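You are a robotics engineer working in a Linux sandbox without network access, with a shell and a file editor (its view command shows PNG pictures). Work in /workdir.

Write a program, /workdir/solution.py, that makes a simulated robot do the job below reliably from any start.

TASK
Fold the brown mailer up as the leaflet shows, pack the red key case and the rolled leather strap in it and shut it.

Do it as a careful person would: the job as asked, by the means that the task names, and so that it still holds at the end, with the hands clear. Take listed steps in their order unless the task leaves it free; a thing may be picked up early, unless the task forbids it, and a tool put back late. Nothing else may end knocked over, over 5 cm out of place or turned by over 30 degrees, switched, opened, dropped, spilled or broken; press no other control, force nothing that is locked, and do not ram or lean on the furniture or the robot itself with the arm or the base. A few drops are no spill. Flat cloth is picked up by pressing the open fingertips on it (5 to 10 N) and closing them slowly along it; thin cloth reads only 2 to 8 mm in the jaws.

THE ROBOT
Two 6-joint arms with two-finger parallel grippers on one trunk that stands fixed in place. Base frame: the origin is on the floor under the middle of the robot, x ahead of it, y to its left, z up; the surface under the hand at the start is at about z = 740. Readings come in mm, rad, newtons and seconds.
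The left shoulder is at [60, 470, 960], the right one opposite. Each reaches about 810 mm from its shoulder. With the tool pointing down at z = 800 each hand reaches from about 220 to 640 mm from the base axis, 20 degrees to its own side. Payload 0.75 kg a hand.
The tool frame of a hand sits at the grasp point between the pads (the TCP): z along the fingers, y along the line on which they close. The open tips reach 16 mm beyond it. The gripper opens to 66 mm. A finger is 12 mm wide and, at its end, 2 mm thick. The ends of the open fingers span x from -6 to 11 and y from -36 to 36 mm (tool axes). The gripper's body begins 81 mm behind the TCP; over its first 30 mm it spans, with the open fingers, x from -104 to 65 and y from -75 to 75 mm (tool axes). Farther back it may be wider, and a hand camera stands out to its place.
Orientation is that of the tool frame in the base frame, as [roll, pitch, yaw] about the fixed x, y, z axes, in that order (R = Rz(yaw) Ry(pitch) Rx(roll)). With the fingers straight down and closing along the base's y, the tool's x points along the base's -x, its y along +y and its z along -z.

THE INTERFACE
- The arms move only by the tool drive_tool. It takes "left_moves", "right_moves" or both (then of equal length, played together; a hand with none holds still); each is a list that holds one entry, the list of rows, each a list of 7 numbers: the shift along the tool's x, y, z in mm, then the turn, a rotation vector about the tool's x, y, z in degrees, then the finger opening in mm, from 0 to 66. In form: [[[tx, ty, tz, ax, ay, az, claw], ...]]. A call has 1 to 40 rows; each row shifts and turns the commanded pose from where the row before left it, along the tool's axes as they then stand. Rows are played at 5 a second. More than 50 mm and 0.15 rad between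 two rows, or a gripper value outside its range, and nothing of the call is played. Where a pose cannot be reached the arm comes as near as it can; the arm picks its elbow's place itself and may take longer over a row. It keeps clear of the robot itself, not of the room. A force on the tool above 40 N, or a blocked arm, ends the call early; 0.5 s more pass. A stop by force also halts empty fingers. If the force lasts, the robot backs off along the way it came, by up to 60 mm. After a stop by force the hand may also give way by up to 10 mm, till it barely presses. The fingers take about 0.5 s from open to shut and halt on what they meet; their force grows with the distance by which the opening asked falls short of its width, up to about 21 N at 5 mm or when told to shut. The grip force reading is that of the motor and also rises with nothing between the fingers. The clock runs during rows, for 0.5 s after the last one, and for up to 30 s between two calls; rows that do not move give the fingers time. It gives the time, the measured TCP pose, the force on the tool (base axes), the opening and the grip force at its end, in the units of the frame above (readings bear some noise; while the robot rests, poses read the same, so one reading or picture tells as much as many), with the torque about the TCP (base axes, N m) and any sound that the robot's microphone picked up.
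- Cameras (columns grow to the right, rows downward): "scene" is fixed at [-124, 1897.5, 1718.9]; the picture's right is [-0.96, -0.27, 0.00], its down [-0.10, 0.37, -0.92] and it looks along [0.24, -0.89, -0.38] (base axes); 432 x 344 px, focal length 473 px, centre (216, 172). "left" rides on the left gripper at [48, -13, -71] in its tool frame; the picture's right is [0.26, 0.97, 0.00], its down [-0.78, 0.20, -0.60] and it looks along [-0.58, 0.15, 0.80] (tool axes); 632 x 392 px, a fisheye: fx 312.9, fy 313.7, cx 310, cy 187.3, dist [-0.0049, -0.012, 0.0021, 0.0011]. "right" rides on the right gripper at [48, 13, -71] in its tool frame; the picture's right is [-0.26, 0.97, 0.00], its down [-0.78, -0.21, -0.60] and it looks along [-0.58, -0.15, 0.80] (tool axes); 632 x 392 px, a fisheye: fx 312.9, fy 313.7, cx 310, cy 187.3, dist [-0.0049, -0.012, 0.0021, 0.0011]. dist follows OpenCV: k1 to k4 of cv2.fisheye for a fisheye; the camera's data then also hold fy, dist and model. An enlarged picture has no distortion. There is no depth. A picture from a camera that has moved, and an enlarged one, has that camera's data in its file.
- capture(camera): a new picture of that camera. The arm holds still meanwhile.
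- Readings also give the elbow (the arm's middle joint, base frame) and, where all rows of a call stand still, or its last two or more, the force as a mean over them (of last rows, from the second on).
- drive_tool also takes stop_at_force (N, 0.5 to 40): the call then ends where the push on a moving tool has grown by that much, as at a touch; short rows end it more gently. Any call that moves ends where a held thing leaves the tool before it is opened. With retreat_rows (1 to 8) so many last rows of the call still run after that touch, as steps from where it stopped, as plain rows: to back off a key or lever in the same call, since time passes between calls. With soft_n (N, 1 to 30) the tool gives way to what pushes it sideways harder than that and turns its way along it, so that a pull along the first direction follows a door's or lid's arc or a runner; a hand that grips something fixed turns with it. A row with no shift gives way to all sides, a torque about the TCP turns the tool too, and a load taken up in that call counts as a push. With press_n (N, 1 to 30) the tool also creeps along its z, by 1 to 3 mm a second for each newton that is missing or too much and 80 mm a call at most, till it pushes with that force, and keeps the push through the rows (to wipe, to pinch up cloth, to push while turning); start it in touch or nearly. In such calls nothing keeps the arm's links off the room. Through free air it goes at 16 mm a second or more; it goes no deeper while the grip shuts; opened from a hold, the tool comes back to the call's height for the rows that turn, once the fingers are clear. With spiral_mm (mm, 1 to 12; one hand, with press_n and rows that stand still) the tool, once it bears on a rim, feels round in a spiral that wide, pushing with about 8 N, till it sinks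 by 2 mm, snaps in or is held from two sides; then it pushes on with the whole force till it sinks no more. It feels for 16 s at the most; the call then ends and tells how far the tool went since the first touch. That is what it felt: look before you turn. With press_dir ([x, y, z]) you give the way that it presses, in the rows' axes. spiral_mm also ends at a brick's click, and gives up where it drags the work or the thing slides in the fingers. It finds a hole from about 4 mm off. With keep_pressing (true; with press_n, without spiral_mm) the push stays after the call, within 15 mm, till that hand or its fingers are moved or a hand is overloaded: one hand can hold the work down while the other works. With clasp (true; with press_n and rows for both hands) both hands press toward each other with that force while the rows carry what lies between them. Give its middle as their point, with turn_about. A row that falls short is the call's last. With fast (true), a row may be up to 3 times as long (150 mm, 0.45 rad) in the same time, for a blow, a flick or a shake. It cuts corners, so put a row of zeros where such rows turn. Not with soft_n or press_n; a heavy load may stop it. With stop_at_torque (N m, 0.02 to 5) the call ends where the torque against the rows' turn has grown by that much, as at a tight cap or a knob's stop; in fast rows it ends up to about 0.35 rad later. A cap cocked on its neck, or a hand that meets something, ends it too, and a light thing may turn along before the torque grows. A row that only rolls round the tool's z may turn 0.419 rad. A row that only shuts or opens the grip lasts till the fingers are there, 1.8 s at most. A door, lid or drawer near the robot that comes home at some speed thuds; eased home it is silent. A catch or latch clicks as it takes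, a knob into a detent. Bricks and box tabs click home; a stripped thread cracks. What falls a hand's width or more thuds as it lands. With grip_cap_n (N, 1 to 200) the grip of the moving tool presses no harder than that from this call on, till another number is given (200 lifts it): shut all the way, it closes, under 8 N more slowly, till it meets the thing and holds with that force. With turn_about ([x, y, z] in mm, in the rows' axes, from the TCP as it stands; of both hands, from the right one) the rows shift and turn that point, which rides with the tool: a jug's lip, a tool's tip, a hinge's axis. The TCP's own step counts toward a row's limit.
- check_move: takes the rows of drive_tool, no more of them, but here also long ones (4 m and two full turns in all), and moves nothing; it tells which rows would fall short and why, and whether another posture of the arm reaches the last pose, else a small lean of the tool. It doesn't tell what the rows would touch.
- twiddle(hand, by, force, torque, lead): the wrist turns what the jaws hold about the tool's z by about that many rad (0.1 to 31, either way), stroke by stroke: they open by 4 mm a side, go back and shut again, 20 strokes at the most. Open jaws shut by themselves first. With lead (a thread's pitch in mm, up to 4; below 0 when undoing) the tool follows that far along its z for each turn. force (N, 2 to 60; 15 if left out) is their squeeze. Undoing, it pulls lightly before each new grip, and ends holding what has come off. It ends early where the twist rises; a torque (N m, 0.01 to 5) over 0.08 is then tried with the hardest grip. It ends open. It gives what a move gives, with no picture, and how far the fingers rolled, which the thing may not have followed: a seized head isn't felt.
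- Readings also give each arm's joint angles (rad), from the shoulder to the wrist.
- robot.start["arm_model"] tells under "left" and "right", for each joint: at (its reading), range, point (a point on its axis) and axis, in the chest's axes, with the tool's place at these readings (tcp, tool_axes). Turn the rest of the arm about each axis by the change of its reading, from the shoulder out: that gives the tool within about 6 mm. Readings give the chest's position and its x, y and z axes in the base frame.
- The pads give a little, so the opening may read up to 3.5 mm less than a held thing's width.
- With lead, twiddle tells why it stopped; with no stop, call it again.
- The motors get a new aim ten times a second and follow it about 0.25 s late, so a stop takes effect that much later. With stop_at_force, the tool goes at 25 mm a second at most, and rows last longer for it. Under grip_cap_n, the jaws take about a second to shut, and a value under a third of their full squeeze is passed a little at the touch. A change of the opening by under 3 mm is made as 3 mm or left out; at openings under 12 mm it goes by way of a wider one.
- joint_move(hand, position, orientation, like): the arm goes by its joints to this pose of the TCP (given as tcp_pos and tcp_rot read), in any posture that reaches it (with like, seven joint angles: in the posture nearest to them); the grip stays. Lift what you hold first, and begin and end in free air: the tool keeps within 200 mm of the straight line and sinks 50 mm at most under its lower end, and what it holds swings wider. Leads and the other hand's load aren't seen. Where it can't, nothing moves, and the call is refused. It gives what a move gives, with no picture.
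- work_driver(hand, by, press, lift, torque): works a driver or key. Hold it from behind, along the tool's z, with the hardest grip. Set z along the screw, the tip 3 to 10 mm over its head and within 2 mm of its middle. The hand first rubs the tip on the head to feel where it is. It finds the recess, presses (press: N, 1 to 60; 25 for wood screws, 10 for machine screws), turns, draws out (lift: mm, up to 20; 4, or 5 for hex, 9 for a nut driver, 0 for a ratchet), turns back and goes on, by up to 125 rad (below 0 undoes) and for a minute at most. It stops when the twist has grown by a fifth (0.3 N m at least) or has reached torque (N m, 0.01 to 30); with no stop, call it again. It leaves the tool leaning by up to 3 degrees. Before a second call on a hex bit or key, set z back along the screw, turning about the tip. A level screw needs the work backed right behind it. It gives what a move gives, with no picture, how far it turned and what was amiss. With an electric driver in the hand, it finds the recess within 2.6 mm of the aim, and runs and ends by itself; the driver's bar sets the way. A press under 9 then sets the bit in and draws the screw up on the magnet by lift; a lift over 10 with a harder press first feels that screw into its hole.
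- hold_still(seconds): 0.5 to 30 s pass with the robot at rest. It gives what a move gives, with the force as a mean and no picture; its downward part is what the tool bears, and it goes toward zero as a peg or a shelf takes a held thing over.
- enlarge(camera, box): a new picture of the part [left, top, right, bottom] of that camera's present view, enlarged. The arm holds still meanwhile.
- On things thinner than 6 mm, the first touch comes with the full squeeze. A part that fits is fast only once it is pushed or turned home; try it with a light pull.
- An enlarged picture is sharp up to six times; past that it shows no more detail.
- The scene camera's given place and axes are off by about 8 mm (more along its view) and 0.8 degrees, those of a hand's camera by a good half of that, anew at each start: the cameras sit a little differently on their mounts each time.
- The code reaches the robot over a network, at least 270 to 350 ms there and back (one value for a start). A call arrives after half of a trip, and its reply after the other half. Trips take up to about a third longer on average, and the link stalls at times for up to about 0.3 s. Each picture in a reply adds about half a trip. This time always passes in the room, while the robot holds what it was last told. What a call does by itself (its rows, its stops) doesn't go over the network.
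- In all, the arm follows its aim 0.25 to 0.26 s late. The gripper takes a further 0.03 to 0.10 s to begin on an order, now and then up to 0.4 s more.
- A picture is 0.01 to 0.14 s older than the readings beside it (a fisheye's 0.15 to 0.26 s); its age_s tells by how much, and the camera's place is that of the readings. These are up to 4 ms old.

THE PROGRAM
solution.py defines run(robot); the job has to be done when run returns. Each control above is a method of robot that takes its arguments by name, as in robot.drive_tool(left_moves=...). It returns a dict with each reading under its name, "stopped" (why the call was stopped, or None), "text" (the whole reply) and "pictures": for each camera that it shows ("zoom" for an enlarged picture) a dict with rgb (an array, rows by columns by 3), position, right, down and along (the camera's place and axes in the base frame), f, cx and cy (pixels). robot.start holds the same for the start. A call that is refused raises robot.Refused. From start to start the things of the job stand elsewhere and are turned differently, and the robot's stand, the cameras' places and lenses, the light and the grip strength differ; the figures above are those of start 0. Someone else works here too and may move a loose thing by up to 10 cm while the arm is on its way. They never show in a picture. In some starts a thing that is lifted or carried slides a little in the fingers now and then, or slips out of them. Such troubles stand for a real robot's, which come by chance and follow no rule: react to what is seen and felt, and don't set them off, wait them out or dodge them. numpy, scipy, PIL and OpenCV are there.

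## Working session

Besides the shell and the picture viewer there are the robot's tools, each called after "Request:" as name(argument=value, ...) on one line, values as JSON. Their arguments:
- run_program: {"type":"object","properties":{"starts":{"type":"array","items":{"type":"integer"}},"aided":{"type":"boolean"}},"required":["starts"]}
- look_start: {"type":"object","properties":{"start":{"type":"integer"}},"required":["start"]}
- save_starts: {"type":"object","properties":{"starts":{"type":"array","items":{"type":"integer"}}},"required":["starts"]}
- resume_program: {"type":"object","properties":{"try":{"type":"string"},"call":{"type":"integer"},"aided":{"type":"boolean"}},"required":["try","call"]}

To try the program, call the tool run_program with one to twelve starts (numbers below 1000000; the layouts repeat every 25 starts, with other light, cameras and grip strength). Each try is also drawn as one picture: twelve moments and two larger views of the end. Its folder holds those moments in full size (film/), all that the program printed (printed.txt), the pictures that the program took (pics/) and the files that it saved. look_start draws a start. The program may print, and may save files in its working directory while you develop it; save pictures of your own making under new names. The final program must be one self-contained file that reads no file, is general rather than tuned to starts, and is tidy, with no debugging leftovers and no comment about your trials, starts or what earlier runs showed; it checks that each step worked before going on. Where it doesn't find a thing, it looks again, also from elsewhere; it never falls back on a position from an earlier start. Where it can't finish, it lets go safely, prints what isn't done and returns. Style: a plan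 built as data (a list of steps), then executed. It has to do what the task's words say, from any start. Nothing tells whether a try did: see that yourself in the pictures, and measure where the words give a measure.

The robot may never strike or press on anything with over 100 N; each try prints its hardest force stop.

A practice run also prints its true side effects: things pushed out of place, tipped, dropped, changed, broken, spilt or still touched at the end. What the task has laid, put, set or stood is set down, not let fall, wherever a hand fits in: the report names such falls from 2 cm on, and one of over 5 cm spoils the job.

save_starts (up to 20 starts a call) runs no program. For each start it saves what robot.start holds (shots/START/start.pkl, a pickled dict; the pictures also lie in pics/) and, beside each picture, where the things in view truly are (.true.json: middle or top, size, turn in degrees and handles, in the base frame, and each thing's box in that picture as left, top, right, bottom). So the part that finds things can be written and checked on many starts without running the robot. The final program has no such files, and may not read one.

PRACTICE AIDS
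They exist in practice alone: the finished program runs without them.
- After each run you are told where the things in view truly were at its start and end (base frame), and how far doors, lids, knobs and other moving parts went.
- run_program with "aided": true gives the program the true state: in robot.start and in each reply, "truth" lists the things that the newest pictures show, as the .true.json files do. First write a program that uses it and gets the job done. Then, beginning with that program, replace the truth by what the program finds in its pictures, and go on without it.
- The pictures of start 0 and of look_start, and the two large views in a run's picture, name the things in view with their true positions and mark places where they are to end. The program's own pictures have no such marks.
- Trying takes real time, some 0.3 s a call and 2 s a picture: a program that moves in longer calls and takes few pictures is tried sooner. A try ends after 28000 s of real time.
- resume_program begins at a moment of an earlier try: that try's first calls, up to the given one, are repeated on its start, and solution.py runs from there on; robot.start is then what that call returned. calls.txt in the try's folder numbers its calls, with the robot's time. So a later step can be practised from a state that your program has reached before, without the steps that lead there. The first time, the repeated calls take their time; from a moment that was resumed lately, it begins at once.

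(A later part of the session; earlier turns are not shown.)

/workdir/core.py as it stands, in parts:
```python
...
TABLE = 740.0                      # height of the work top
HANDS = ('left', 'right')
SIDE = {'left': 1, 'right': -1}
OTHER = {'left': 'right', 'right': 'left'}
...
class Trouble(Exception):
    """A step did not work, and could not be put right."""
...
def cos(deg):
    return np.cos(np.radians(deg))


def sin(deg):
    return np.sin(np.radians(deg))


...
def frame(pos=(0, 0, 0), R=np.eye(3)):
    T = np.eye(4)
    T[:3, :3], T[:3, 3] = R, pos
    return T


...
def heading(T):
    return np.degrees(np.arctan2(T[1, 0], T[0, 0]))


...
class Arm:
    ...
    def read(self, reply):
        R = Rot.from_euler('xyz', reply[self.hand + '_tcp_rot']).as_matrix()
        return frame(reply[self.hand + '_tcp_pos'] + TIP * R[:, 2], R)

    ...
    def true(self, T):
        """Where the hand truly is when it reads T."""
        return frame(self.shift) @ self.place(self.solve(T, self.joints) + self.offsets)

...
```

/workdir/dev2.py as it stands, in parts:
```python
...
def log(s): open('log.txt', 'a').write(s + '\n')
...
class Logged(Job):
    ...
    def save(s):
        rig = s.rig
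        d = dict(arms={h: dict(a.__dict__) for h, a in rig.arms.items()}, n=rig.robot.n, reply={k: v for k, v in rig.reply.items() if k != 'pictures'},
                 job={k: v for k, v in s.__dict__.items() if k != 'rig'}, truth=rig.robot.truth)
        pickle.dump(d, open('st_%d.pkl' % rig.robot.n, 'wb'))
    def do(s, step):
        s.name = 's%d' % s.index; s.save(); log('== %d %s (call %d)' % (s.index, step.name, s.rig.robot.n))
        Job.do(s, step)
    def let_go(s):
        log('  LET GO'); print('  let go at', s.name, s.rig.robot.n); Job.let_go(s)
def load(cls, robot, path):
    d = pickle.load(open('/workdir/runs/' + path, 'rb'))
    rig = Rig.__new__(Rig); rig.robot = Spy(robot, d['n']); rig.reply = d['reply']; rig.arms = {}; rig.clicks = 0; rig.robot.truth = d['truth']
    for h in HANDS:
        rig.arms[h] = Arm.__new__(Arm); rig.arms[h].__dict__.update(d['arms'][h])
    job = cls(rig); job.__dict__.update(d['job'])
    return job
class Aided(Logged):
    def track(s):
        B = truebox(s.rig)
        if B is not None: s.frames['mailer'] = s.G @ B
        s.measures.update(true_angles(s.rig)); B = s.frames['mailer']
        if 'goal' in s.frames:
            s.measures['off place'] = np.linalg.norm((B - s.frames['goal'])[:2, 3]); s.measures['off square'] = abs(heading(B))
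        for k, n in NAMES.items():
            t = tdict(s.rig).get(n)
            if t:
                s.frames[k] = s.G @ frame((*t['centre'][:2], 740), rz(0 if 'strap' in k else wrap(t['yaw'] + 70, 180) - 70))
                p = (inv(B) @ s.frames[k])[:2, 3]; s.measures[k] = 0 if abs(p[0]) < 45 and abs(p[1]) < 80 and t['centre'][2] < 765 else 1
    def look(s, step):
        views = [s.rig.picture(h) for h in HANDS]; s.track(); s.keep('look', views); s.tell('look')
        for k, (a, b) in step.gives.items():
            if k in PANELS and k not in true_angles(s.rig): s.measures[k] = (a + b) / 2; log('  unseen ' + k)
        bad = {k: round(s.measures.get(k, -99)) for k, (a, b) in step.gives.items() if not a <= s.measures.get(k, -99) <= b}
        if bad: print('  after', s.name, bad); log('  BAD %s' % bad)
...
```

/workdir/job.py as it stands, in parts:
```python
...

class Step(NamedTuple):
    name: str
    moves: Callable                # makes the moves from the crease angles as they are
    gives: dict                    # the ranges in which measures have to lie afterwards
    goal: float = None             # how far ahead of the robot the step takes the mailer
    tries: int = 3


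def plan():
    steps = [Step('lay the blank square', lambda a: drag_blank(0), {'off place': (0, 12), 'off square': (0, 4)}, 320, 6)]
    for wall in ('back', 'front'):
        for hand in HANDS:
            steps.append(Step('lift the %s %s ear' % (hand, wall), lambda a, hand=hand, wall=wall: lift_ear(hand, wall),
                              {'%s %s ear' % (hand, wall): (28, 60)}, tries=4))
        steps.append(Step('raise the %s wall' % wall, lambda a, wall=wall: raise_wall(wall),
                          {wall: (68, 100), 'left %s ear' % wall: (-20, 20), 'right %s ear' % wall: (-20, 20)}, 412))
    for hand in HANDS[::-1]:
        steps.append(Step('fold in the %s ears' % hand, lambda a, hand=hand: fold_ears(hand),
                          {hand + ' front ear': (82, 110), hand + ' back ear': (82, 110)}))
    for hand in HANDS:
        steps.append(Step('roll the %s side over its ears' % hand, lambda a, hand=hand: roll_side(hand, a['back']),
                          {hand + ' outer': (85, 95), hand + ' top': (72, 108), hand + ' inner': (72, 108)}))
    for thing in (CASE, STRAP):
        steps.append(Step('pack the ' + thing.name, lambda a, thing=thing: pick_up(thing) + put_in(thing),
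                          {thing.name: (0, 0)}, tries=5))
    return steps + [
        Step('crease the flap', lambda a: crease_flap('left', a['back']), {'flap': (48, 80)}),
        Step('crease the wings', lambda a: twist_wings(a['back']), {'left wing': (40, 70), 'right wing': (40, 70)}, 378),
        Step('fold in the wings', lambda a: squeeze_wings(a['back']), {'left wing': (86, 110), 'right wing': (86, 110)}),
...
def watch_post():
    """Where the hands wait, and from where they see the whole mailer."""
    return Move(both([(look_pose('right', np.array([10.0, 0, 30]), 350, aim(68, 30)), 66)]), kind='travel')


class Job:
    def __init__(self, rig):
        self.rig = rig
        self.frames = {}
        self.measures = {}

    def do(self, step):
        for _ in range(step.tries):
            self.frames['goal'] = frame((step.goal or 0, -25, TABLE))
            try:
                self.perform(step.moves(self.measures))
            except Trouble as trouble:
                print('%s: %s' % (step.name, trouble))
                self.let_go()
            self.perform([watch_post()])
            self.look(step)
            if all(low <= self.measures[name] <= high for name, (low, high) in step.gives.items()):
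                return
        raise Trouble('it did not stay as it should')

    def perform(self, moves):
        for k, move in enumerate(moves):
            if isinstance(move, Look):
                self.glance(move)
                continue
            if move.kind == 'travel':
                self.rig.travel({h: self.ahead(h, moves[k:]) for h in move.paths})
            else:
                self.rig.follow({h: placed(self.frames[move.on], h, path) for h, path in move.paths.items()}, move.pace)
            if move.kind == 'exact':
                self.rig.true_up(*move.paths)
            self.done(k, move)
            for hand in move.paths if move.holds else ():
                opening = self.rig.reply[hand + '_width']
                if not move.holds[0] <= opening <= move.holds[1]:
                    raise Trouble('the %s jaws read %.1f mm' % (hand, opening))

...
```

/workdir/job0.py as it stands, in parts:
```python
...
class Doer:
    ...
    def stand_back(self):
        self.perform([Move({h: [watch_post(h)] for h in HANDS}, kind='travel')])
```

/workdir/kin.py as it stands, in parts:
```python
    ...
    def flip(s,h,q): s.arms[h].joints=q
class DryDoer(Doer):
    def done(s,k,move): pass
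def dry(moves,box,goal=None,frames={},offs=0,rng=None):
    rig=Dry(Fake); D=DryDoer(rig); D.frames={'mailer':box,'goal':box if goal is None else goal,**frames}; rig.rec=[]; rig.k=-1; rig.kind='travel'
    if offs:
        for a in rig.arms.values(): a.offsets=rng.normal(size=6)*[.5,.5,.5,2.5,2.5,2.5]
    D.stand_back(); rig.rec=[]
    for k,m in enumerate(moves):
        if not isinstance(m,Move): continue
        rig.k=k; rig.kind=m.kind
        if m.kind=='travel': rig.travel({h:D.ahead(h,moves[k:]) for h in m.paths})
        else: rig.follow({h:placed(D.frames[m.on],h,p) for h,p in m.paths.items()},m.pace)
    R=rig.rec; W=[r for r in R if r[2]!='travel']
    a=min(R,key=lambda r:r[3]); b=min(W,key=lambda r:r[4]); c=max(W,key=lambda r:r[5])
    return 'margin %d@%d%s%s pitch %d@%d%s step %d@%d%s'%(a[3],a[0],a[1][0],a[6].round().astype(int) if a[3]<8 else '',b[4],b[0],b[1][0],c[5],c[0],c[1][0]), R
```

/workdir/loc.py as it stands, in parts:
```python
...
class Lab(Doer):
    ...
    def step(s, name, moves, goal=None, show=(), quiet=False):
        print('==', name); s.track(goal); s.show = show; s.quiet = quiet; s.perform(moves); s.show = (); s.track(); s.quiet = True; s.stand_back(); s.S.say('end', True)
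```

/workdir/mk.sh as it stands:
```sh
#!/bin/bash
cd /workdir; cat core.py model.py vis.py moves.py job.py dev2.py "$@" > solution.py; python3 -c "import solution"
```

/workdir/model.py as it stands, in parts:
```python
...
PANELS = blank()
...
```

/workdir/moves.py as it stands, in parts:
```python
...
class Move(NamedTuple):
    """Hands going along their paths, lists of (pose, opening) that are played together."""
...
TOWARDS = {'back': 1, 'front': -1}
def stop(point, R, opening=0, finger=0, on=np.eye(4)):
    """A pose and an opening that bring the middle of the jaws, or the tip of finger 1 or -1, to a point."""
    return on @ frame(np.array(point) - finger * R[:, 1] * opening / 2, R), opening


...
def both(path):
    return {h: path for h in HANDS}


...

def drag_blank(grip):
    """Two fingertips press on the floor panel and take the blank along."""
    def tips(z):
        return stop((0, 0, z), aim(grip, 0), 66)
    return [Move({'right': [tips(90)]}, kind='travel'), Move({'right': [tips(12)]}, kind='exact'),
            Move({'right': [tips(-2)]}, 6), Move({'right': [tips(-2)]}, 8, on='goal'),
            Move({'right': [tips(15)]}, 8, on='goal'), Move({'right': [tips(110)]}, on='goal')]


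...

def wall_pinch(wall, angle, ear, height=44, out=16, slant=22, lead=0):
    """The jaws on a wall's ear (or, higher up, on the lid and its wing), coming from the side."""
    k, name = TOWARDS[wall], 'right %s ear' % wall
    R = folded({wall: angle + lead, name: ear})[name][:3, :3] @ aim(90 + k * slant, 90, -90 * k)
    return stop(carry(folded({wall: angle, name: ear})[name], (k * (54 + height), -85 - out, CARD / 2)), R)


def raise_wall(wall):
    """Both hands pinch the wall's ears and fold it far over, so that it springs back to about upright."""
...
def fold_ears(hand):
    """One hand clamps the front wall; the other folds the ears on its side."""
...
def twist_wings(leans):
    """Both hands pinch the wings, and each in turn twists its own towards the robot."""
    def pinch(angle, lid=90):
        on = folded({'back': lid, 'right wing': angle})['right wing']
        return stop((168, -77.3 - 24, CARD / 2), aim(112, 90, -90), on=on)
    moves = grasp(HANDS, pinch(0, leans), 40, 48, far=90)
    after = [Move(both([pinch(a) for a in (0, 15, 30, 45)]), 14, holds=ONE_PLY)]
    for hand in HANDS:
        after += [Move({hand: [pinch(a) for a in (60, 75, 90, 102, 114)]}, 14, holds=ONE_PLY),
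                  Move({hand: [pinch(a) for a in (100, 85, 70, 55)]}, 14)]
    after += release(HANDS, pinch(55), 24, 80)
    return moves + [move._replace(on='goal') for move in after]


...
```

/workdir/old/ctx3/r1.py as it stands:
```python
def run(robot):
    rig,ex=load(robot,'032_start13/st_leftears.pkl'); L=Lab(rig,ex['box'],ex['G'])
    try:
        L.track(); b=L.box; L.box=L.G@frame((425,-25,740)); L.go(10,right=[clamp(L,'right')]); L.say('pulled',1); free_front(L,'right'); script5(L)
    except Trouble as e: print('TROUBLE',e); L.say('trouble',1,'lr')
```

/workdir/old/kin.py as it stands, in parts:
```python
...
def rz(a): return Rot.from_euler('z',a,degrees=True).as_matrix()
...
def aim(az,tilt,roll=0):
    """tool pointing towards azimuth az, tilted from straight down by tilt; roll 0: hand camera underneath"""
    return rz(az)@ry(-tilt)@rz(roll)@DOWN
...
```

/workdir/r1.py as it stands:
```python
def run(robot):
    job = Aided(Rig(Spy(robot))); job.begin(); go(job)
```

```bash
cd /workdir && cut -c1-170 runs/053_start0/log.txt | sed -n '1,22p;42,90p'; grep -n "def ear_lift" -A22 old/ctx3/x1.py 2>/dev/null | head -40 || true; ls old/ctx3
```

```text
box [331.6 -44.7 740. ] 1.6 misfit 0.66
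left [ 0.3 -0.2 -0.1  1.2 -1.8  0.8] [-1.  -0.1  0.2] [-1.1  5.7 -1.5 -0.5 -0.3 -0.2]
right [-0.4 -0.2 -0.4  3.4 -4.   1.3] [1.  0.1 0.9] [-2.  -1.4  3.2  0.  -0.1 -0. ]
[37 79s] survey box(321 -48 0)y1t0  case(351 -379 8)y94t0 strap(370 283 11)y-90t0
gauge [10.6  3.3  0. ] yaw 0.6
== 0 lay the blank square (call 37)
[38 84s] s0 0t  |r e(-1 0 -1) F(-5 -8 1) w66.0
[41 88s] s0 1e  |r e(1 0 0) F(5 10 -6) w66.0
[42 90s] s0 2p  |r e(1 0 6) F(-1 -1 14) w66.0
[43 92s] s0 3p box(319 -32 0)y0t0  |r e(10 -2 6) F(-3 -9 7) w66.0
[44 94s] s0 4p  |r e(1 2 0) F(0 1 -6) w66.0
[45 95s] s0 5p  |r e(-1 2 0) F(1 2 -5) w66.0
[46 99s] s0 0t  |l e(-1 -2 0) F(1 0 4) w66.0 |r e(-2 0 2) F(5 5 -1) w66.0
[48 99s] look 
== 1 lift the left back ear (call 48)
[49 105s] s1 0t  |r e(0 1 3) F(-7 -4 1) w36.0 |l e(1 -1 1) F(-9 7 0) w30.0
[50 107s] s1 1p  |r e(3 1 3) F(-3 -4 4) w36.0 |l e(1 -1 0) F(-6 6 4) w30.0
[51 108s] s1 2p box(322 -27 1)y0t0  |r e(7 5 15) F(-6 -8 18) w36.5
[52 110s] s1 3e  |l e(0 -1 0) F(-6 5 4) w30.0
[53 112s] s1 4p box(327 -27 1)y-3t0  |l e(14 14 5) F(-7 16 14) w31.7
[54 116s] s1 5p box(328 -26 1)y-3t0  |l e(1 -1 0) F(-7 7 2) w30.0
[55 119s] s1 6p  |l e(-1 0 1) F(8 -7 -3) w30.0
[76 165s] s1 4p box(342 -16 1)y-8t0  |l e(12 11 6) F(-6 9 9) w30.6
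[77 169s] s1 5p box(342 -15 1)y-8t0  |l e(0 0 0) F(-9 8 1) w30.0
[78 172s] s1 6p  |l e(-1 1 -2) F(9 -6 -3) w30.0
[79 174s] s1 7p box(341 -16 1)y-8t0  |r e(0 1 4) F(7 6 -4) w36.0
[80 178s] s1 0t  |l e(-3 1 -1) F(6 -5 1) w66.0 |r e(1 -2 2) F(4 6 0) w66.0
[82 178s] look 
  BAD {'left back ear': 0}
[83 183s] s1 0t  |r e(0 0 4) F(-6 -6 0) w36.0 |l e(-1 -1 -1) F(-9 6 2) w30.0
[84 185s] s1 1p  |r e(0 1 4) F(-5 -5 4) w36.0 |l e(-2 -1 0) F(-8 6 4) w30.0
[85 187s] s1 2p box(345 -12 1)y-8t0  |r e(4 6 15) F(-5 -9 16) w35.9
[89 192s] s1 3e box(346 -12 1)y-8t0  |l e(1 2 1) F(-9 6 3) w30.0
[90 195s] s1 4p box(348 -11 1)y-9t0  |l e(9 19 3) F(-13 15 12) w32.1
[91 199s] s1 5p box(349 -10 1)y-10t0 LbackE=89 |l e(11 5 8) F(-7 8 6) w29.9
[92 201s] s1 6p LbackE=44 |l e(2 4 -3) F(11 -6 -3) w30.0
[93 204s] s1 7p box(349 -11 1)y-10t0  |r e(0 0 3) F(7 7 -5) w36.0
[94 208s] s1 0t  |l e(-1 2 0) F(6 -5 -1) w66.0 |r e(-1 -2 2) F(4 7 0) w66.0
[96 208s] look 
== 2 lift the right back ear (call 96)
[97 213s] s2 0t  |l e(2 3 -1) F(-10 6 0) w36.0 |r e(0 1 2) F(-6 -6 0) w30.0
[98 215s] s2 1p  |l e(1 3 0) F(-9 6 3) w36.0 |r e(-1 1 4) F(-4 -5 3) w30.0
[99 217s] s2 2p box(353 -17 1)y-10t0  |l e(7 -2 15) F(-8 7 17) w36.4
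[103 222s] s2 3e box(353 -18 1)y-10t0  |r e(0 -1 -1) F(-2 -2 1) w30.0
[104 225s] s2 4p box(356 -17 1)y-9t0  |r e(6 -14 3) F(-14 -23 20) w33.5
[105 230s] s2 5p box(359 -18 1)y-8t0 RbackE=87 |r e(9 0 7) F(0 -3 8) w29.9
[106 232s] s2 6p RbackE=44 |r e(-1 1 -1) F(5 6 -4) w30.0
[107 235s] s2 7p box(357 -17 1)y-7t0  |l e(2 5 -1) F(12 -5 -3) w36.0
[108 239s] s2 0t  |l e(0 3 0) F(8 -4 0) w66.0 |r e(-1 -3 -2) F(2 6 0) w66.0
[110 239s] look 
== 3 raise the back wall (call 110)
[115 253s] s3 0t  |l e(-5 5 -11) F(-10 3 2) w22.4 |r e(-5 -2 -8) F(-7 -3 2) w22.4
[118 257s] s3 1e  |l e(-1 0 -1) F(1 -1 -6) w22.4 |r e(-1 0 -1) F(4 2 -6) w22.4
[119 259s] s3 2p  |l e(0 1 0) F(-9 4 4) w22.4 |r e(-1 -1 -1) F(-5 -3 4) w22.4
[120 261s] s3 3p box(356 -18 1)y-8t0 back=6 |l e(0 -1 0) F(14 -7 -8) w2.7 |r e(-2 1 0) F(7 6 -6) w2.7
[121 266s] s3 4p box(355 -18 0)y-7t0 back=88 LbackE=0 RbackE=1 |l e(-1 -2 2) F(-8 2 6) w2.1 |r e(-1 1 2) F(-4 0 8) w2.1
[122 268s] s3 5p box(401 -28 1)y-2t0 LbackE=1 RbackE=-1 |l e(2 0 2) F(-6 2 5) w2.1 |r e(-3 2 2) F(-7 -2 8) w2.1
[123 272s] s3 6p box(401 -29 0)y-1t0 back=140 LbackE=-30 RbackE=-31 |l e(-1 -1 1) F(9 -5 -6) w2.0 |r e(-3 1 1) F(8 5 -4) w2.0
[124 274s] s3 7p box(401 -30 1)y-1t0 back=150 LbackE=-36 RbackE=-36 |l e(1 -1 3) F(8 -4 -5) w2.1 |r e(-2 0 3) F(5 3 -2) w2.2
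[125 278s] s3 8p box(401 -29 1)y-1t0 back=90 LbackE=1 RbackE=0 |l e(1 -1 2) F(9 -5 -3) w2.0 |r e(-2 2 2) F(5 4 1) w2.0
[126 280s] s3 9p box(401 -29 0)y-1t0 back=79 |l e(0 1 -1) F(6 -1 -5) w30.0 |r e(0 -2 -1) F(3 0 0) w30.0
[127 282s] s3 10p  |l e(2 1 -2) F(7 -1 -7) w30.0 |r e(-2 -3 -1) F(6 2 -8) w30.0
[130 292s] s3 0t  |l e(1 1 1) F(8 -4 -1) w66.0 |r e(-1 -2 2) F(0 2 -6) w66.0
[132 292s] look 
  unseen right back ear
== 4 lift the left front ear (call 132)
[133 298s] s4 0t  |r e(-1 -2 0) F(-6 -5 1) w36.0 |l e(0 2 1) F(-6 7 1) w30.0
[134 300s] s4 1p  |r e(-1 -2 1) F(-4 -5 3) w36.0 |l e(1 1 1) F(-4 5 3) w30.0
[135 301s] s4 2p box(406 -23 1)y-2t0 back=77 |r e(3 4 15) F(-6 -11 23) w35.9
[138 305s] s4 3e  |l e(0 0 0) F(-2 2 2) w30.0
  TEXT 139 ['stops so far: 1, the hardest at 40 N', 'stopped in row 7 (left hand): the force on the tool passed its limit at 40 N (the readings are from after the stop); 
6:def ear_lift(L,h,u,top=86):
7-    Q=lambda r,a,z=0:L.P(h,(u,-85-r*cs(a),z+r*sn(a)),aim(90,12,-90*np.sign(u)),30,-np.sign(u))
8-    L.travel(**{h:[Q(60,0,70),Q(40,90)]}); L.go(**{h:[Q(56,0,5)]}); L.rig.true_up(h); L.go(4,**{h:[Q(54,0,-1),Q(35,0,-1)]})
9-    L.go(8,**{h:[Q(50-o,a,1) for a,o in ((0,15),(15,15),(30,13),(45,9),(60,6),(75,5),(top,6))]}); L.say('lift',0,h[0])
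10-    L.go(**{h:[Q(50,70),Q(62,55),Q(75,55,40),Q(130,20,90)]}); L.say('rel')
11-def ears_up(L,u):
12-    for h in HANDS:
13-        hold(L,OTHER[h],(u,-50)); L.track()
14-        ear_lift(L,h,u)
15-        unhold(L,OTHER[h],(u,-50)); L.track()
16-def pinch(L,h,wall,th,ph,w=0,out=0,lead=0,r=44,s=16,psi=22,sp=90,shift=(0,0,0)):
17-    k=1 if wall=='back' else -1
18-    on=lambda t:frame(shift)@folded({wall:t,'right %s ear'%wall:ph})['right %s ear'%wall]
19-    R=on(th+lead)[:3,:3]@aim(90+k*psi,90,sp*k)
20-    return L.P(h,carry(on(th),[k*(54+r),-85-s,1.5])-out*R[:,2],R,w)
21-def script1(L):
22-    ears_up(L,80); L.say('ears',1); L.save('ears')
23-def wall_roll(L,wall='back',top=153,end=90,to=None):
24-    B=lambda *a,**k:{h:[pinch(L,h,wall,*x,sp=-90,**k) for x in a] for h in HANDS}
25-    ph=lambda t:np.interp(t,(15,60,90,120,150,170),(44,25,0,-22,-36,-42))
26-    L.track()
27-    L.travel(**B((0,44,22,90,15),*[(t,ph(t)) for t in np.linspace(17,top,9)])); L.go(**B((0,44,22,45,15))); L.rig.true_up(*HANDS); L.go(10,**B((0,44,22,0,15))); L.say('in',0,'lr')
28-    L.go(settle=4,**B((8,44,0,0,7))); L.say('pinch',0,'lr')
core.py
dev.py
k1.py
k2.py
l1.py
loc.py
model.py
mont.py
r1.py
solution.py
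vis.py
x1.py
```

```bash
cd /workdir && grep -n "def ear_lift" -A24 runs/032*/solution.py | cut -c1-220; grep -n "def P(" -A10 runs/032*/solution.py | cut -c1-220
```

```text
607:def ear_lift(L,h,u,top=86):
608-    Q=lambda r,a,z=0:L.P(h,(u,-85-r*cs(a),z+r*sn(a)),aim(90,12,-90*np.sign(u)),30,-np.sign(u))
609-    L.travel(**{h:[Q(60,0,70),Q(40,90)]}); L.go(**{h:[Q(56,0,5)]}); L.rig.true_up(h); L.go(4,**{h:[Q(54,0,-1),Q(35,0,-1)]})
610-    L.go(8,**{h:[Q(50-o,a,1) for a,o in ((0,15),(15,15),(30,13),(45,9),(60,6),(75,5),(top,6))]}); L.say('lift',0,h[0])
611-    L.go(**{h:[Q(50,70),Q(62,55),Q(75,55,40),Q(130,20,90)]}); L.say('rel')
612-def ears_up(L,u):
613-    for h in HANDS:
614-        hold(L,OTHER[h],(u,-50)); L.track()
615-        ear_lift(L,h,u)
616-        unhold(L,OTHER[h],(u,-50)); L.track()
617-def pinch(L,h,wall,th,ph,w=0,out=0,lead=0,r=44,s=16,psi=22,sp=90,shift=(0,0,0)):
618-    k=1 if wall=='back' else -1
619-    on=lambda t:frame(shift)@folded({wall:t,'right %s ear'%wall:ph})['right %s ear'%wall]
620-    R=on(th+lead)[:3,:3]@aim(90+k*psi,90,sp*k)
621-    return L.P(h,carry(on(th),[k*(54+r),-85-s,1.5])-out*R[:,2],R,w)
622-def script1(L):
623-    ears_up(L,80); L.say('ears',1); L.save('ears')
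624-def wall_roll(L,wall='back',top=153,end=90,to=None):
625-    B=lambda *a,**k:{h:[pinch(L,h,wall,*x,sp=-90,**k) for x in a] for h in HANDS}
626-    ph=lambda t:np.interp(t,(15,60,90,120,150,170),(44,25,0,-22,-36,-42))
627-    L.track()
628-    L.travel(**B((0,44,22,90,15),*[(t,ph(t)) for t in np.linspace(17,top,9)])); L.go(**B((0,44,22,45,15))); L.rig.true_up(*HANDS); L.go(10,**B((0,44,22,0,15))); L.say('in',0,'lr')
629-    L.go(settle=4,**B((8,44,0,0,7))); L.say('pinch',0,'lr')
630-    for a,b in ((8,90),(90,140),(140,top)):
631-        L.go(14,**B(*[(t,ph(t)) for t in np.linspace(a,b,6)[1:]])); L.say('th%d'%b,b==top,'lr')
580:    def P(s, h, p, R, w=0, finger=0, on=np.eye(4)):
581-        T = on @ frame(np.array(p) - finger * R[:, 1] * w / 2, R); M = np.diag([1., -SIDE[h], 1, 1])
582-        return (s.box @ M @ T @ M, w)
583-    def track(s): s.box = s.G @ truebox(s.rig)
584-    def say(s, tag, pic=0, q=''):
585-        if pic: snap(s.rig, carry(s.box, (20, 0, 50)), 170)
586-        tell(s.rig, tag, s.box, [h for h in HANDS if h[0] in q])
587-    def go(s, step=25, settle=1, **paths): s.rig.follow(paths, step=step, settle=settle)
588-    def travel(s, **p): s.rig.travel(p)
589-    def save(s, tag, **k): save(s.rig, tag, box=s.box, G=s.G, **k)
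590-    def ang(s, n):
```

```bash
cd /workdir && python3 - <<'E'
s=open('moves.py').read()
a=s.index('def drag_blank'); b=s.index('def wall_pinch')
s=s[:a]+'''def drag_blank(u):
    """Both hands press on the blank's flat sides and take it along."""
    def tips(z, out=0):
        return both([stop((u, -116 - out, z), aim(90, 32))])
    moves = [Move(tips(110, 60), kind='travel'), Move(tips(18), kind='exact'), Move(tips(0, 2), 6)]
    after = [Move(tips(0, 2), 8), Move(tips(18), 8), Move(tips(110, 60))]
    return moves + [move._replace(on='goal') for move in after]


def lift_ear(hand, wall):
    """One hand holds the flat wall down; a pad of the other is pinned on the ear's edge and takes it up.

    Under load the arms give outward from their shoulders, and the paths lean against that."""
    k, holder = TOWARDS[wall], OTHER[hand]

    def press(z, out=0, back=0):
        return stop((80 * k - back, -50 - out, z), aim(90, 24), 36)

    def pad(radius, angle, z=0):
        back = np.clip(0.5 * (55 - radius), 0, 9)
        return stop((80 * k - back, -85 - radius * cos(angle), z + radius * sin(angle)), aim(90, 12, -90 * k), 30, -k)
    arc = [pad(r, a, 1) for r, a in ((35, 0), (35, 15), (37, 30), (41, 45), (44, 60), (45, 75), (44, 86))]
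    return [Move({holder: [press(90, 20)], hand: [pad(70, 0, 90)]}, kind='travel'),
            Move({holder: [press(14)], hand: [pad(60, 0, 14)]}, kind='exact'),
            Move({holder: [press(7), press(-6, 5, 5)]}, 6),
            Move({hand: [pad(59, 0, 6)]}, kind='exact'),
            Move({hand: [pad(57, 0, -1), pad(35, 0, -1)]}, 4),
            Move({hand: arc}, 8),
            Move({hand: [pad(50, 70), pad(62, 55), pad(75, 55, 40), pad(110, 20, 90)]}),
            Move({holder: [press(15), press(90, 20), press(120, 80)]})]


'''+s[b:]
open('moves.py','w').write(s)
s=open('job.py').read()
a=s.index('class Step'); b=s.index('    for hand in HANDS:\n        steps.append(Step(\'roll')
s=s[:a]+'''class Step(NamedTuple):
    name: str
    moves: Callable                # makes the moves from the measures as they are
    gives: dict                    # the ranges in which measures have to lie afterwards
    goal: float = 0                # how far ahead of the robot the step takes the mailer
    needs: 'Step' = None           # what has to hold before each try
    tries: int = 3


LANE = -25                         # how far to the left the mailer is worked on


def square(x):
    return Step('lay the blank square', lambda m: drag_blank(80 if m['left back ear'] + m['back'] < 15 else -10),
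                {'x': (x - 25, x + 25), 'y': (LANE - 20, LANE + 20), 'yaw': (-7, 7)}, x, tries=5)


def plan():
    steps = []
    for wall, x in (('back', 325), ('front', 412)):
        for hand in HANDS:
            steps.append(Step('lift the %s %s ear' % (hand, wall), lambda m, hand=hand, wall=wall: lift_ear(hand, wall),
                              {'%s %s ear' % (hand, wall): (28, 60)}, needs=square(x), tries=5))
        steps.append(Step('raise the %s wall' % wall, lambda m, wall=wall: raise_wall(wall), {wall: (68, 100)}, 415, square(x)))
    for hand in HANDS[::-1]:
        steps.append(Step('fold in the %s ears' % hand, lambda m, hand=hand: fold_ears(hand),
                          {hand + ' front ear': (82, 110), hand + ' back ear': (82, 110)}, needs=square(420)))
'''+s[b:]
a=s.index('    def do(self, step)'); b=s.index('    def perform')
s=s[:a]+'''    def meets(self, step):
        return all(low <= self.measures[name] <= high for name, (low, high) in step.gives.items())

    def do(self, step):
        for _ in range(step.tries):
            if self.meets(step):
                return
            if step.needs:
                self.do(step.needs)
            self.frames['goal'] = frame((step.goal, LANE, TABLE))
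            try:
                self.perform(step.moves(self.measures))
            except Trouble as trouble:
                print('%s: %s' % (step.name, trouble))
                self.let_go()
            self.perform([watch_post()])
            self.look(step)
        if not self.meets(step):
            raise Trouble('cannot ' + step.name)

'''+s[b:]
s=s.replace("self.measures = {}","self.measures = dict.fromkeys(PANELS, 0)")
open('job.py','w').write(s)
s=open('dev2.py').read()
s=s.replace('''        if 'goal' in s.frames:
            s.measures['off place'] = np.linalg.norm((B - s.frames['goal'])[:2, 3]); s.measures['off square'] = abs(heading(B))
''','''        s.measures.update(x=B[0, 3], y=B[1, 3], yaw=heading(B))
''')
s=s.replace('''        s.name = 's%d' % s.index; s.save(); log('== %d %s (call %d)' % (s.index, step.name, s.rig.robot.n))
        Job.do(s, step)''','''        if s.meets(step): return
        old = s.name; s.name = ('q%d' if 'square' in step.name else 's%d') % s.index; s.save(); log('== %d %s (call %d)' % (s.index, step.name, s.rig.robot.n))
        Job.do(s, step); s.name = old''')
open('dev2.py','w').write(s)
s=open('kin.py').read()
s=s.replace("job0.py","job.py").replace("DryDoer(Doer)","DryDoer(Job)").replace("D.stand_back()","D.perform([watch_post()])")
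open('kin.py','w').write(s)
E
cat > k3.py <<'E'
exec(open('kin.py').read())
F=lambda x,y=-25,a=0: frame((x,y,740),rz(a))
for x,y,a in ((310,-47,33),(402,-129,-37),(310,-129,33),(402,-47,-37),(310,-47,-37),(402,-129,33)):
    print('drag',x,y,a,dry(drag_blank(80),F(x,y,a),F(325))[0])
for x,y,a in ((310,-47,10),(480,-100,-20),(450,50,10)):
    print('drag',x,y,a,dry(drag_blank(-10),F(x,y,a),F(412))[0])
E
python3 k3.py; ./mk.sh r1.py
```

```text
drag 310 -47 33 margin 1@2l[ -56   41   63 -172    5  173] pitch 0@1l step 82@1l
drag 402 -129 -37 margin -15@0l[-36  84  -6 -32  96  88] pitch 16@1r step 10@3l
drag 310 -129 33 margin 21@2r pitch 4@3l step 28@3l
drag 402 -47 -37 margin -15@0l[-30  84  -6 -32  99  93] pitch 9@1r step 13@1r
drag 310 -47 -37 margin -2@2l[-40  82  16 -33  75  96] pitch 3@1r step 64@1r
drag 402 -129 33 margin 5@2r[  19   74   24   32   77 -114] pitch 12@2l step 9@3l
drag 310 -47 10 margin 27@3l pitch 12@2l step 7@1l
drag 480 -100 -20 margin -8@2l[-35  87  10 -32  74  82] pitch 23@2r step 6@3l
drag 450 50 10 margin 16@2r pitch 27@2l step 3@1l
```

```bash
cd /workdir && python3 - <<'E'
s=open('moves.py').read()
a=s.index('def drag_blank'); b=s.index('def lift_ear')
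s=s[:a]+'''def drag_blank(u, v, yaw):
    """Both hands press on the flat card, either side of its middle, and take it along."""
    def tips(z, out=0):
        return {h: [stop((0, -v - out, z), aim(65, 17, 180), on=frame((u, 0, 0), rz(SIDE[h] * yaw / 2)))] for h in HANDS}
    moves = [Move(tips(110, 50), kind='travel'), Move(tips(16), kind='exact'), Move(tips(-1, 2), 6)]
    after = [Move(tips(-1, 2), 8), Move(tips(16), 8), Move(tips(110, 50))]
    return moves + [move._replace(on='goal') for move in after]


'''+s[b:]
open('moves.py','w').write(s)
s=open('job.py').read()
s=s.replace("""    return Step('lay the blank square', lambda m: drag_blank(80 if m['left back ear'] + m['back'] < 15 else -10),
""","""    return Step('lay the blank square', lambda m: drag_blank(*((15, 80) if m['back'] < 15 else (-12, 112)), m['yaw']),
""")
open('job.py','w').write(s)
E
cat > k3.py <<'E'
exec(open('kin.py').read())
F=lambda x,y=-25,a=0: frame((x,y,740),rz(a))
for x,y,a in ((310,-47,33),(402,-129,-37),(310,-129,33),(402,-47,-37),(310,-47,-37),(402,-129,33),(450,-200,-20),(270,30,20)):
    print('drag',x,y,a,dry(drag_blank(15,80,a),F(x,y,a),F(325))[0])
for x,y,a in ((310,-47,10),(480,-100,-20),(450,50,10)):
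    print('drag',x,y,a,dry(drag_blank(-12,112,a),F(x,y,a),F(412))[0])
E
python3 k3.py; ./mk.sh r1.py; python3 - <<'E'
import json
for s in range(25):
    t=json.load(open('/workdir/shots/%d/pics/000_scene.true.json'%s))
    m=[x for x in t['things'] if x['name']=='brown mailer']
    print(s,m and (m[0]['centre'][:2],m[0]['yaw']+90),end='; ')
E
```

```text
drag 310 -47 33 margin -15@2l[-63  48  47 189 -27 -22] pitch 19@3r step 6@3r
drag 402 -129 -37 margin -15@3l[-60  47  48 189 -26 -22] pitch 16@2r step 4@1l
drag 310 -129 33 margin -14@2l[-67  59  35 189 -39 -24] pitch 17@3r step 6@3r
drag 402 -47 -37 margin -15@3l[-60  47  48 189 -26 -22] pitch 22@2r step 5@3l
drag 310 -47 -37 margin -26@3r[ 46  47  48 201 -30 -55] pitch 15@2r step 8@3r
drag 402 -129 33 margin -21@3l[ -50   52   43 -196  -34   43] pitch 19@3r step 5@3r
drag 450 -200 -20 margin -15@0l[ -50   81   -9   -7   83 -155] pitch 22@3r step 8@3l
drag 270 30 20 margin -41@5l[-47  33  32 -12  43 216] pitch 15@2l step 4@3l
drag 310 -47 10 margin -7@1l[ -61   42   48    1   25 -181] pitch 15@2r step 3@1r
drag 480 -100 -20 margin 2@4l[ -50   47   44   -3   29 -172] pitch 25@2r step 3@5l
drag 450 50 10 margin 20@4r pitch 23@3r step 3@5r
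0 ([321.0, -48.0], 1.0); 1 ([312.0, -113.0], 33.0); 2 ([348.0, -114.0], -20.0); 3 ([330.0, -109.0], 31.0); 4 ([367.0, -119.0], -17.0); 5 ([310.0, -104.0], -7.0); 6 ([361.0, -91.0], -15.0); 7 ([345.0, -129.0], -33.0); 8 ([350.0, -108.0], -25.0); 9 ([342.0, -122.0], 9.0); 10 ([361.0, -119.0], 1.0); 11 ([332.0, -81.0], 4.0); 12 ([353.0, -110.0], -10.0); 13 ([320.0, -93.0], 5.0); 14 ([331.0, -92.0], 8.0); 15 ([375.0, -94.0], -29.0); 16 ([367.0, -99.0], -37.0); 17 ([402.0, -122.0], -19.0); 18 ([330.0, -47.0], 0.0); 19 ([385.0, -118.0], -26.0); 20 ([382.0, -94.0], -9.0); 21 ([327.0, -90.0], 5.0); 22 ([358.0, -101.0], -21.0); 23 ([343.0, -90.0], 14.0); 24 ([314.0, -87.0], 6.0); 
```

```bash
cd /workdir && cat > k3.py <<'E'
exec(open('kin.py').read())
src=open('moves.py').read()
F=lambda x,y=-25,a=0: frame((x,y,740),rz(a))
for R in ('aim(65, 17, 100)','aim(65, 17, -70)'):
  exec(src.replace('aim(65, 17, 180)',R)); print(R)
  for x,y,a in ((310,-47,33),(402,-129,-37),(310,-129,33),(367,-99,-37),(450,-200,-20),(270,30,20)):
    print('drag',x,y,a,dry(drag_blank(15,80,a),F(x,y,a),F(325))[0])
  for x,y,a in ((310,-47,10),(480,-100,-20),(450,50,10)):
    print('drag',x,y,a,dry(drag_blank(-12,112,a),F(x,y,a),F(412))[0])
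E
python3 k3.py
```

```text
aim(65, 17, 100)
drag 310 -47 33 margin 19@2r pitch 19@3r step 6@3r
drag 402 -129 -37 margin -3@2l[-51  82  11 -10  65 135] pitch 16@2r step 4@1l
drag 310 -129 33 margin 0@2r[  37   38   58   32   23 -174] pitch 17@3r step 6@3r
drag 367 -99 -37 margin 11@2l pitch 14@2r step 4@3l
drag 450 -200 -20 margin -15@0l[-50  81  -9  -7  83 125] pitch 22@3r step 8@3l
drag 270 30 20 margin 28@3l pitch 15@2l step 4@3l
drag 310 -47 10 margin 27@3l pitch 15@2r step 3@1r
drag 480 -100 -20 margin 7@2l[-44  72  22 -11  54 137] pitch 25@2r step 3@5l
drag 450 50 10 margin 20@2r pitch 23@3r step 3@5r
aim(65, 17, -70)
drag 310 -47 33 margin 27@3l pitch 19@3r step 6@3r
drag 402 -129 -37 margin -3@2l[-51  82  11 -10  65 -35] pitch 16@2r step 4@1l
drag 310 -129 33 margin 20@2l pitch 17@3r step 6@3r
drag 367 -99 -37 margin 11@2l pitch 14@2r step 4@3l
drag 450 -200 -20 margin -15@0l[-50  81  -9  -7  83 -45] pitch 22@3r step 8@3l
drag 270 30 20 margin 28@3l pitch 15@2l step 4@3l
drag 310 -47 10 margin 27@3l pitch 15@2r step 3@1r
drag 480 -100 -20 margin 7@2l[-44  72  22 -11  54 -33] pitch 25@2r step 3@5l
drag 450 50 10 margin 20@2r pitch 23@3r step 3@5r
```

```bash
cd /workdir && python3 - <<'E'
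s=open('moves.py').read()
a=s.index('def drag_blank'); b=s.index('def lift_ear')
s=s[:a]+'''def drag_blank(yaw, flat):
    """Both hands press on the flat card, either side of its middle, and take it along."""
    u, v, spin = (0, 80, -70) if flat else (-12, 112, 100)

    def tips(z, out=0):
        return {h: [stop((0, -v - out, z), aim(65, 17, spin), on=frame((u, 0, 0), rz(SIDE[h] * yaw / 2)))] for h in HANDS}
    moves = [Move(tips(110, 50), kind='travel'), Move(tips(16), kind='exact'), Move(tips(-1, 2), 6)]
    after = [Move(tips(-1, 2), 8), Move(tips(16), 8), Move(tips(110, 50))]
    return moves + [move._replace(on='goal') for move in after]


'''+s[b:]
open('moves.py','w').write(s)
s=open('job.py').read()
s=s.replace("drag_blank(*((15, 80) if m['back'] < 15 else (-12, 112)), m['yaw'])","drag_blank(m['yaw'], m['back'] < 15)")
open('job.py','w').write(s)
E
./mk.sh r1.py
```

```text
(no output)
```

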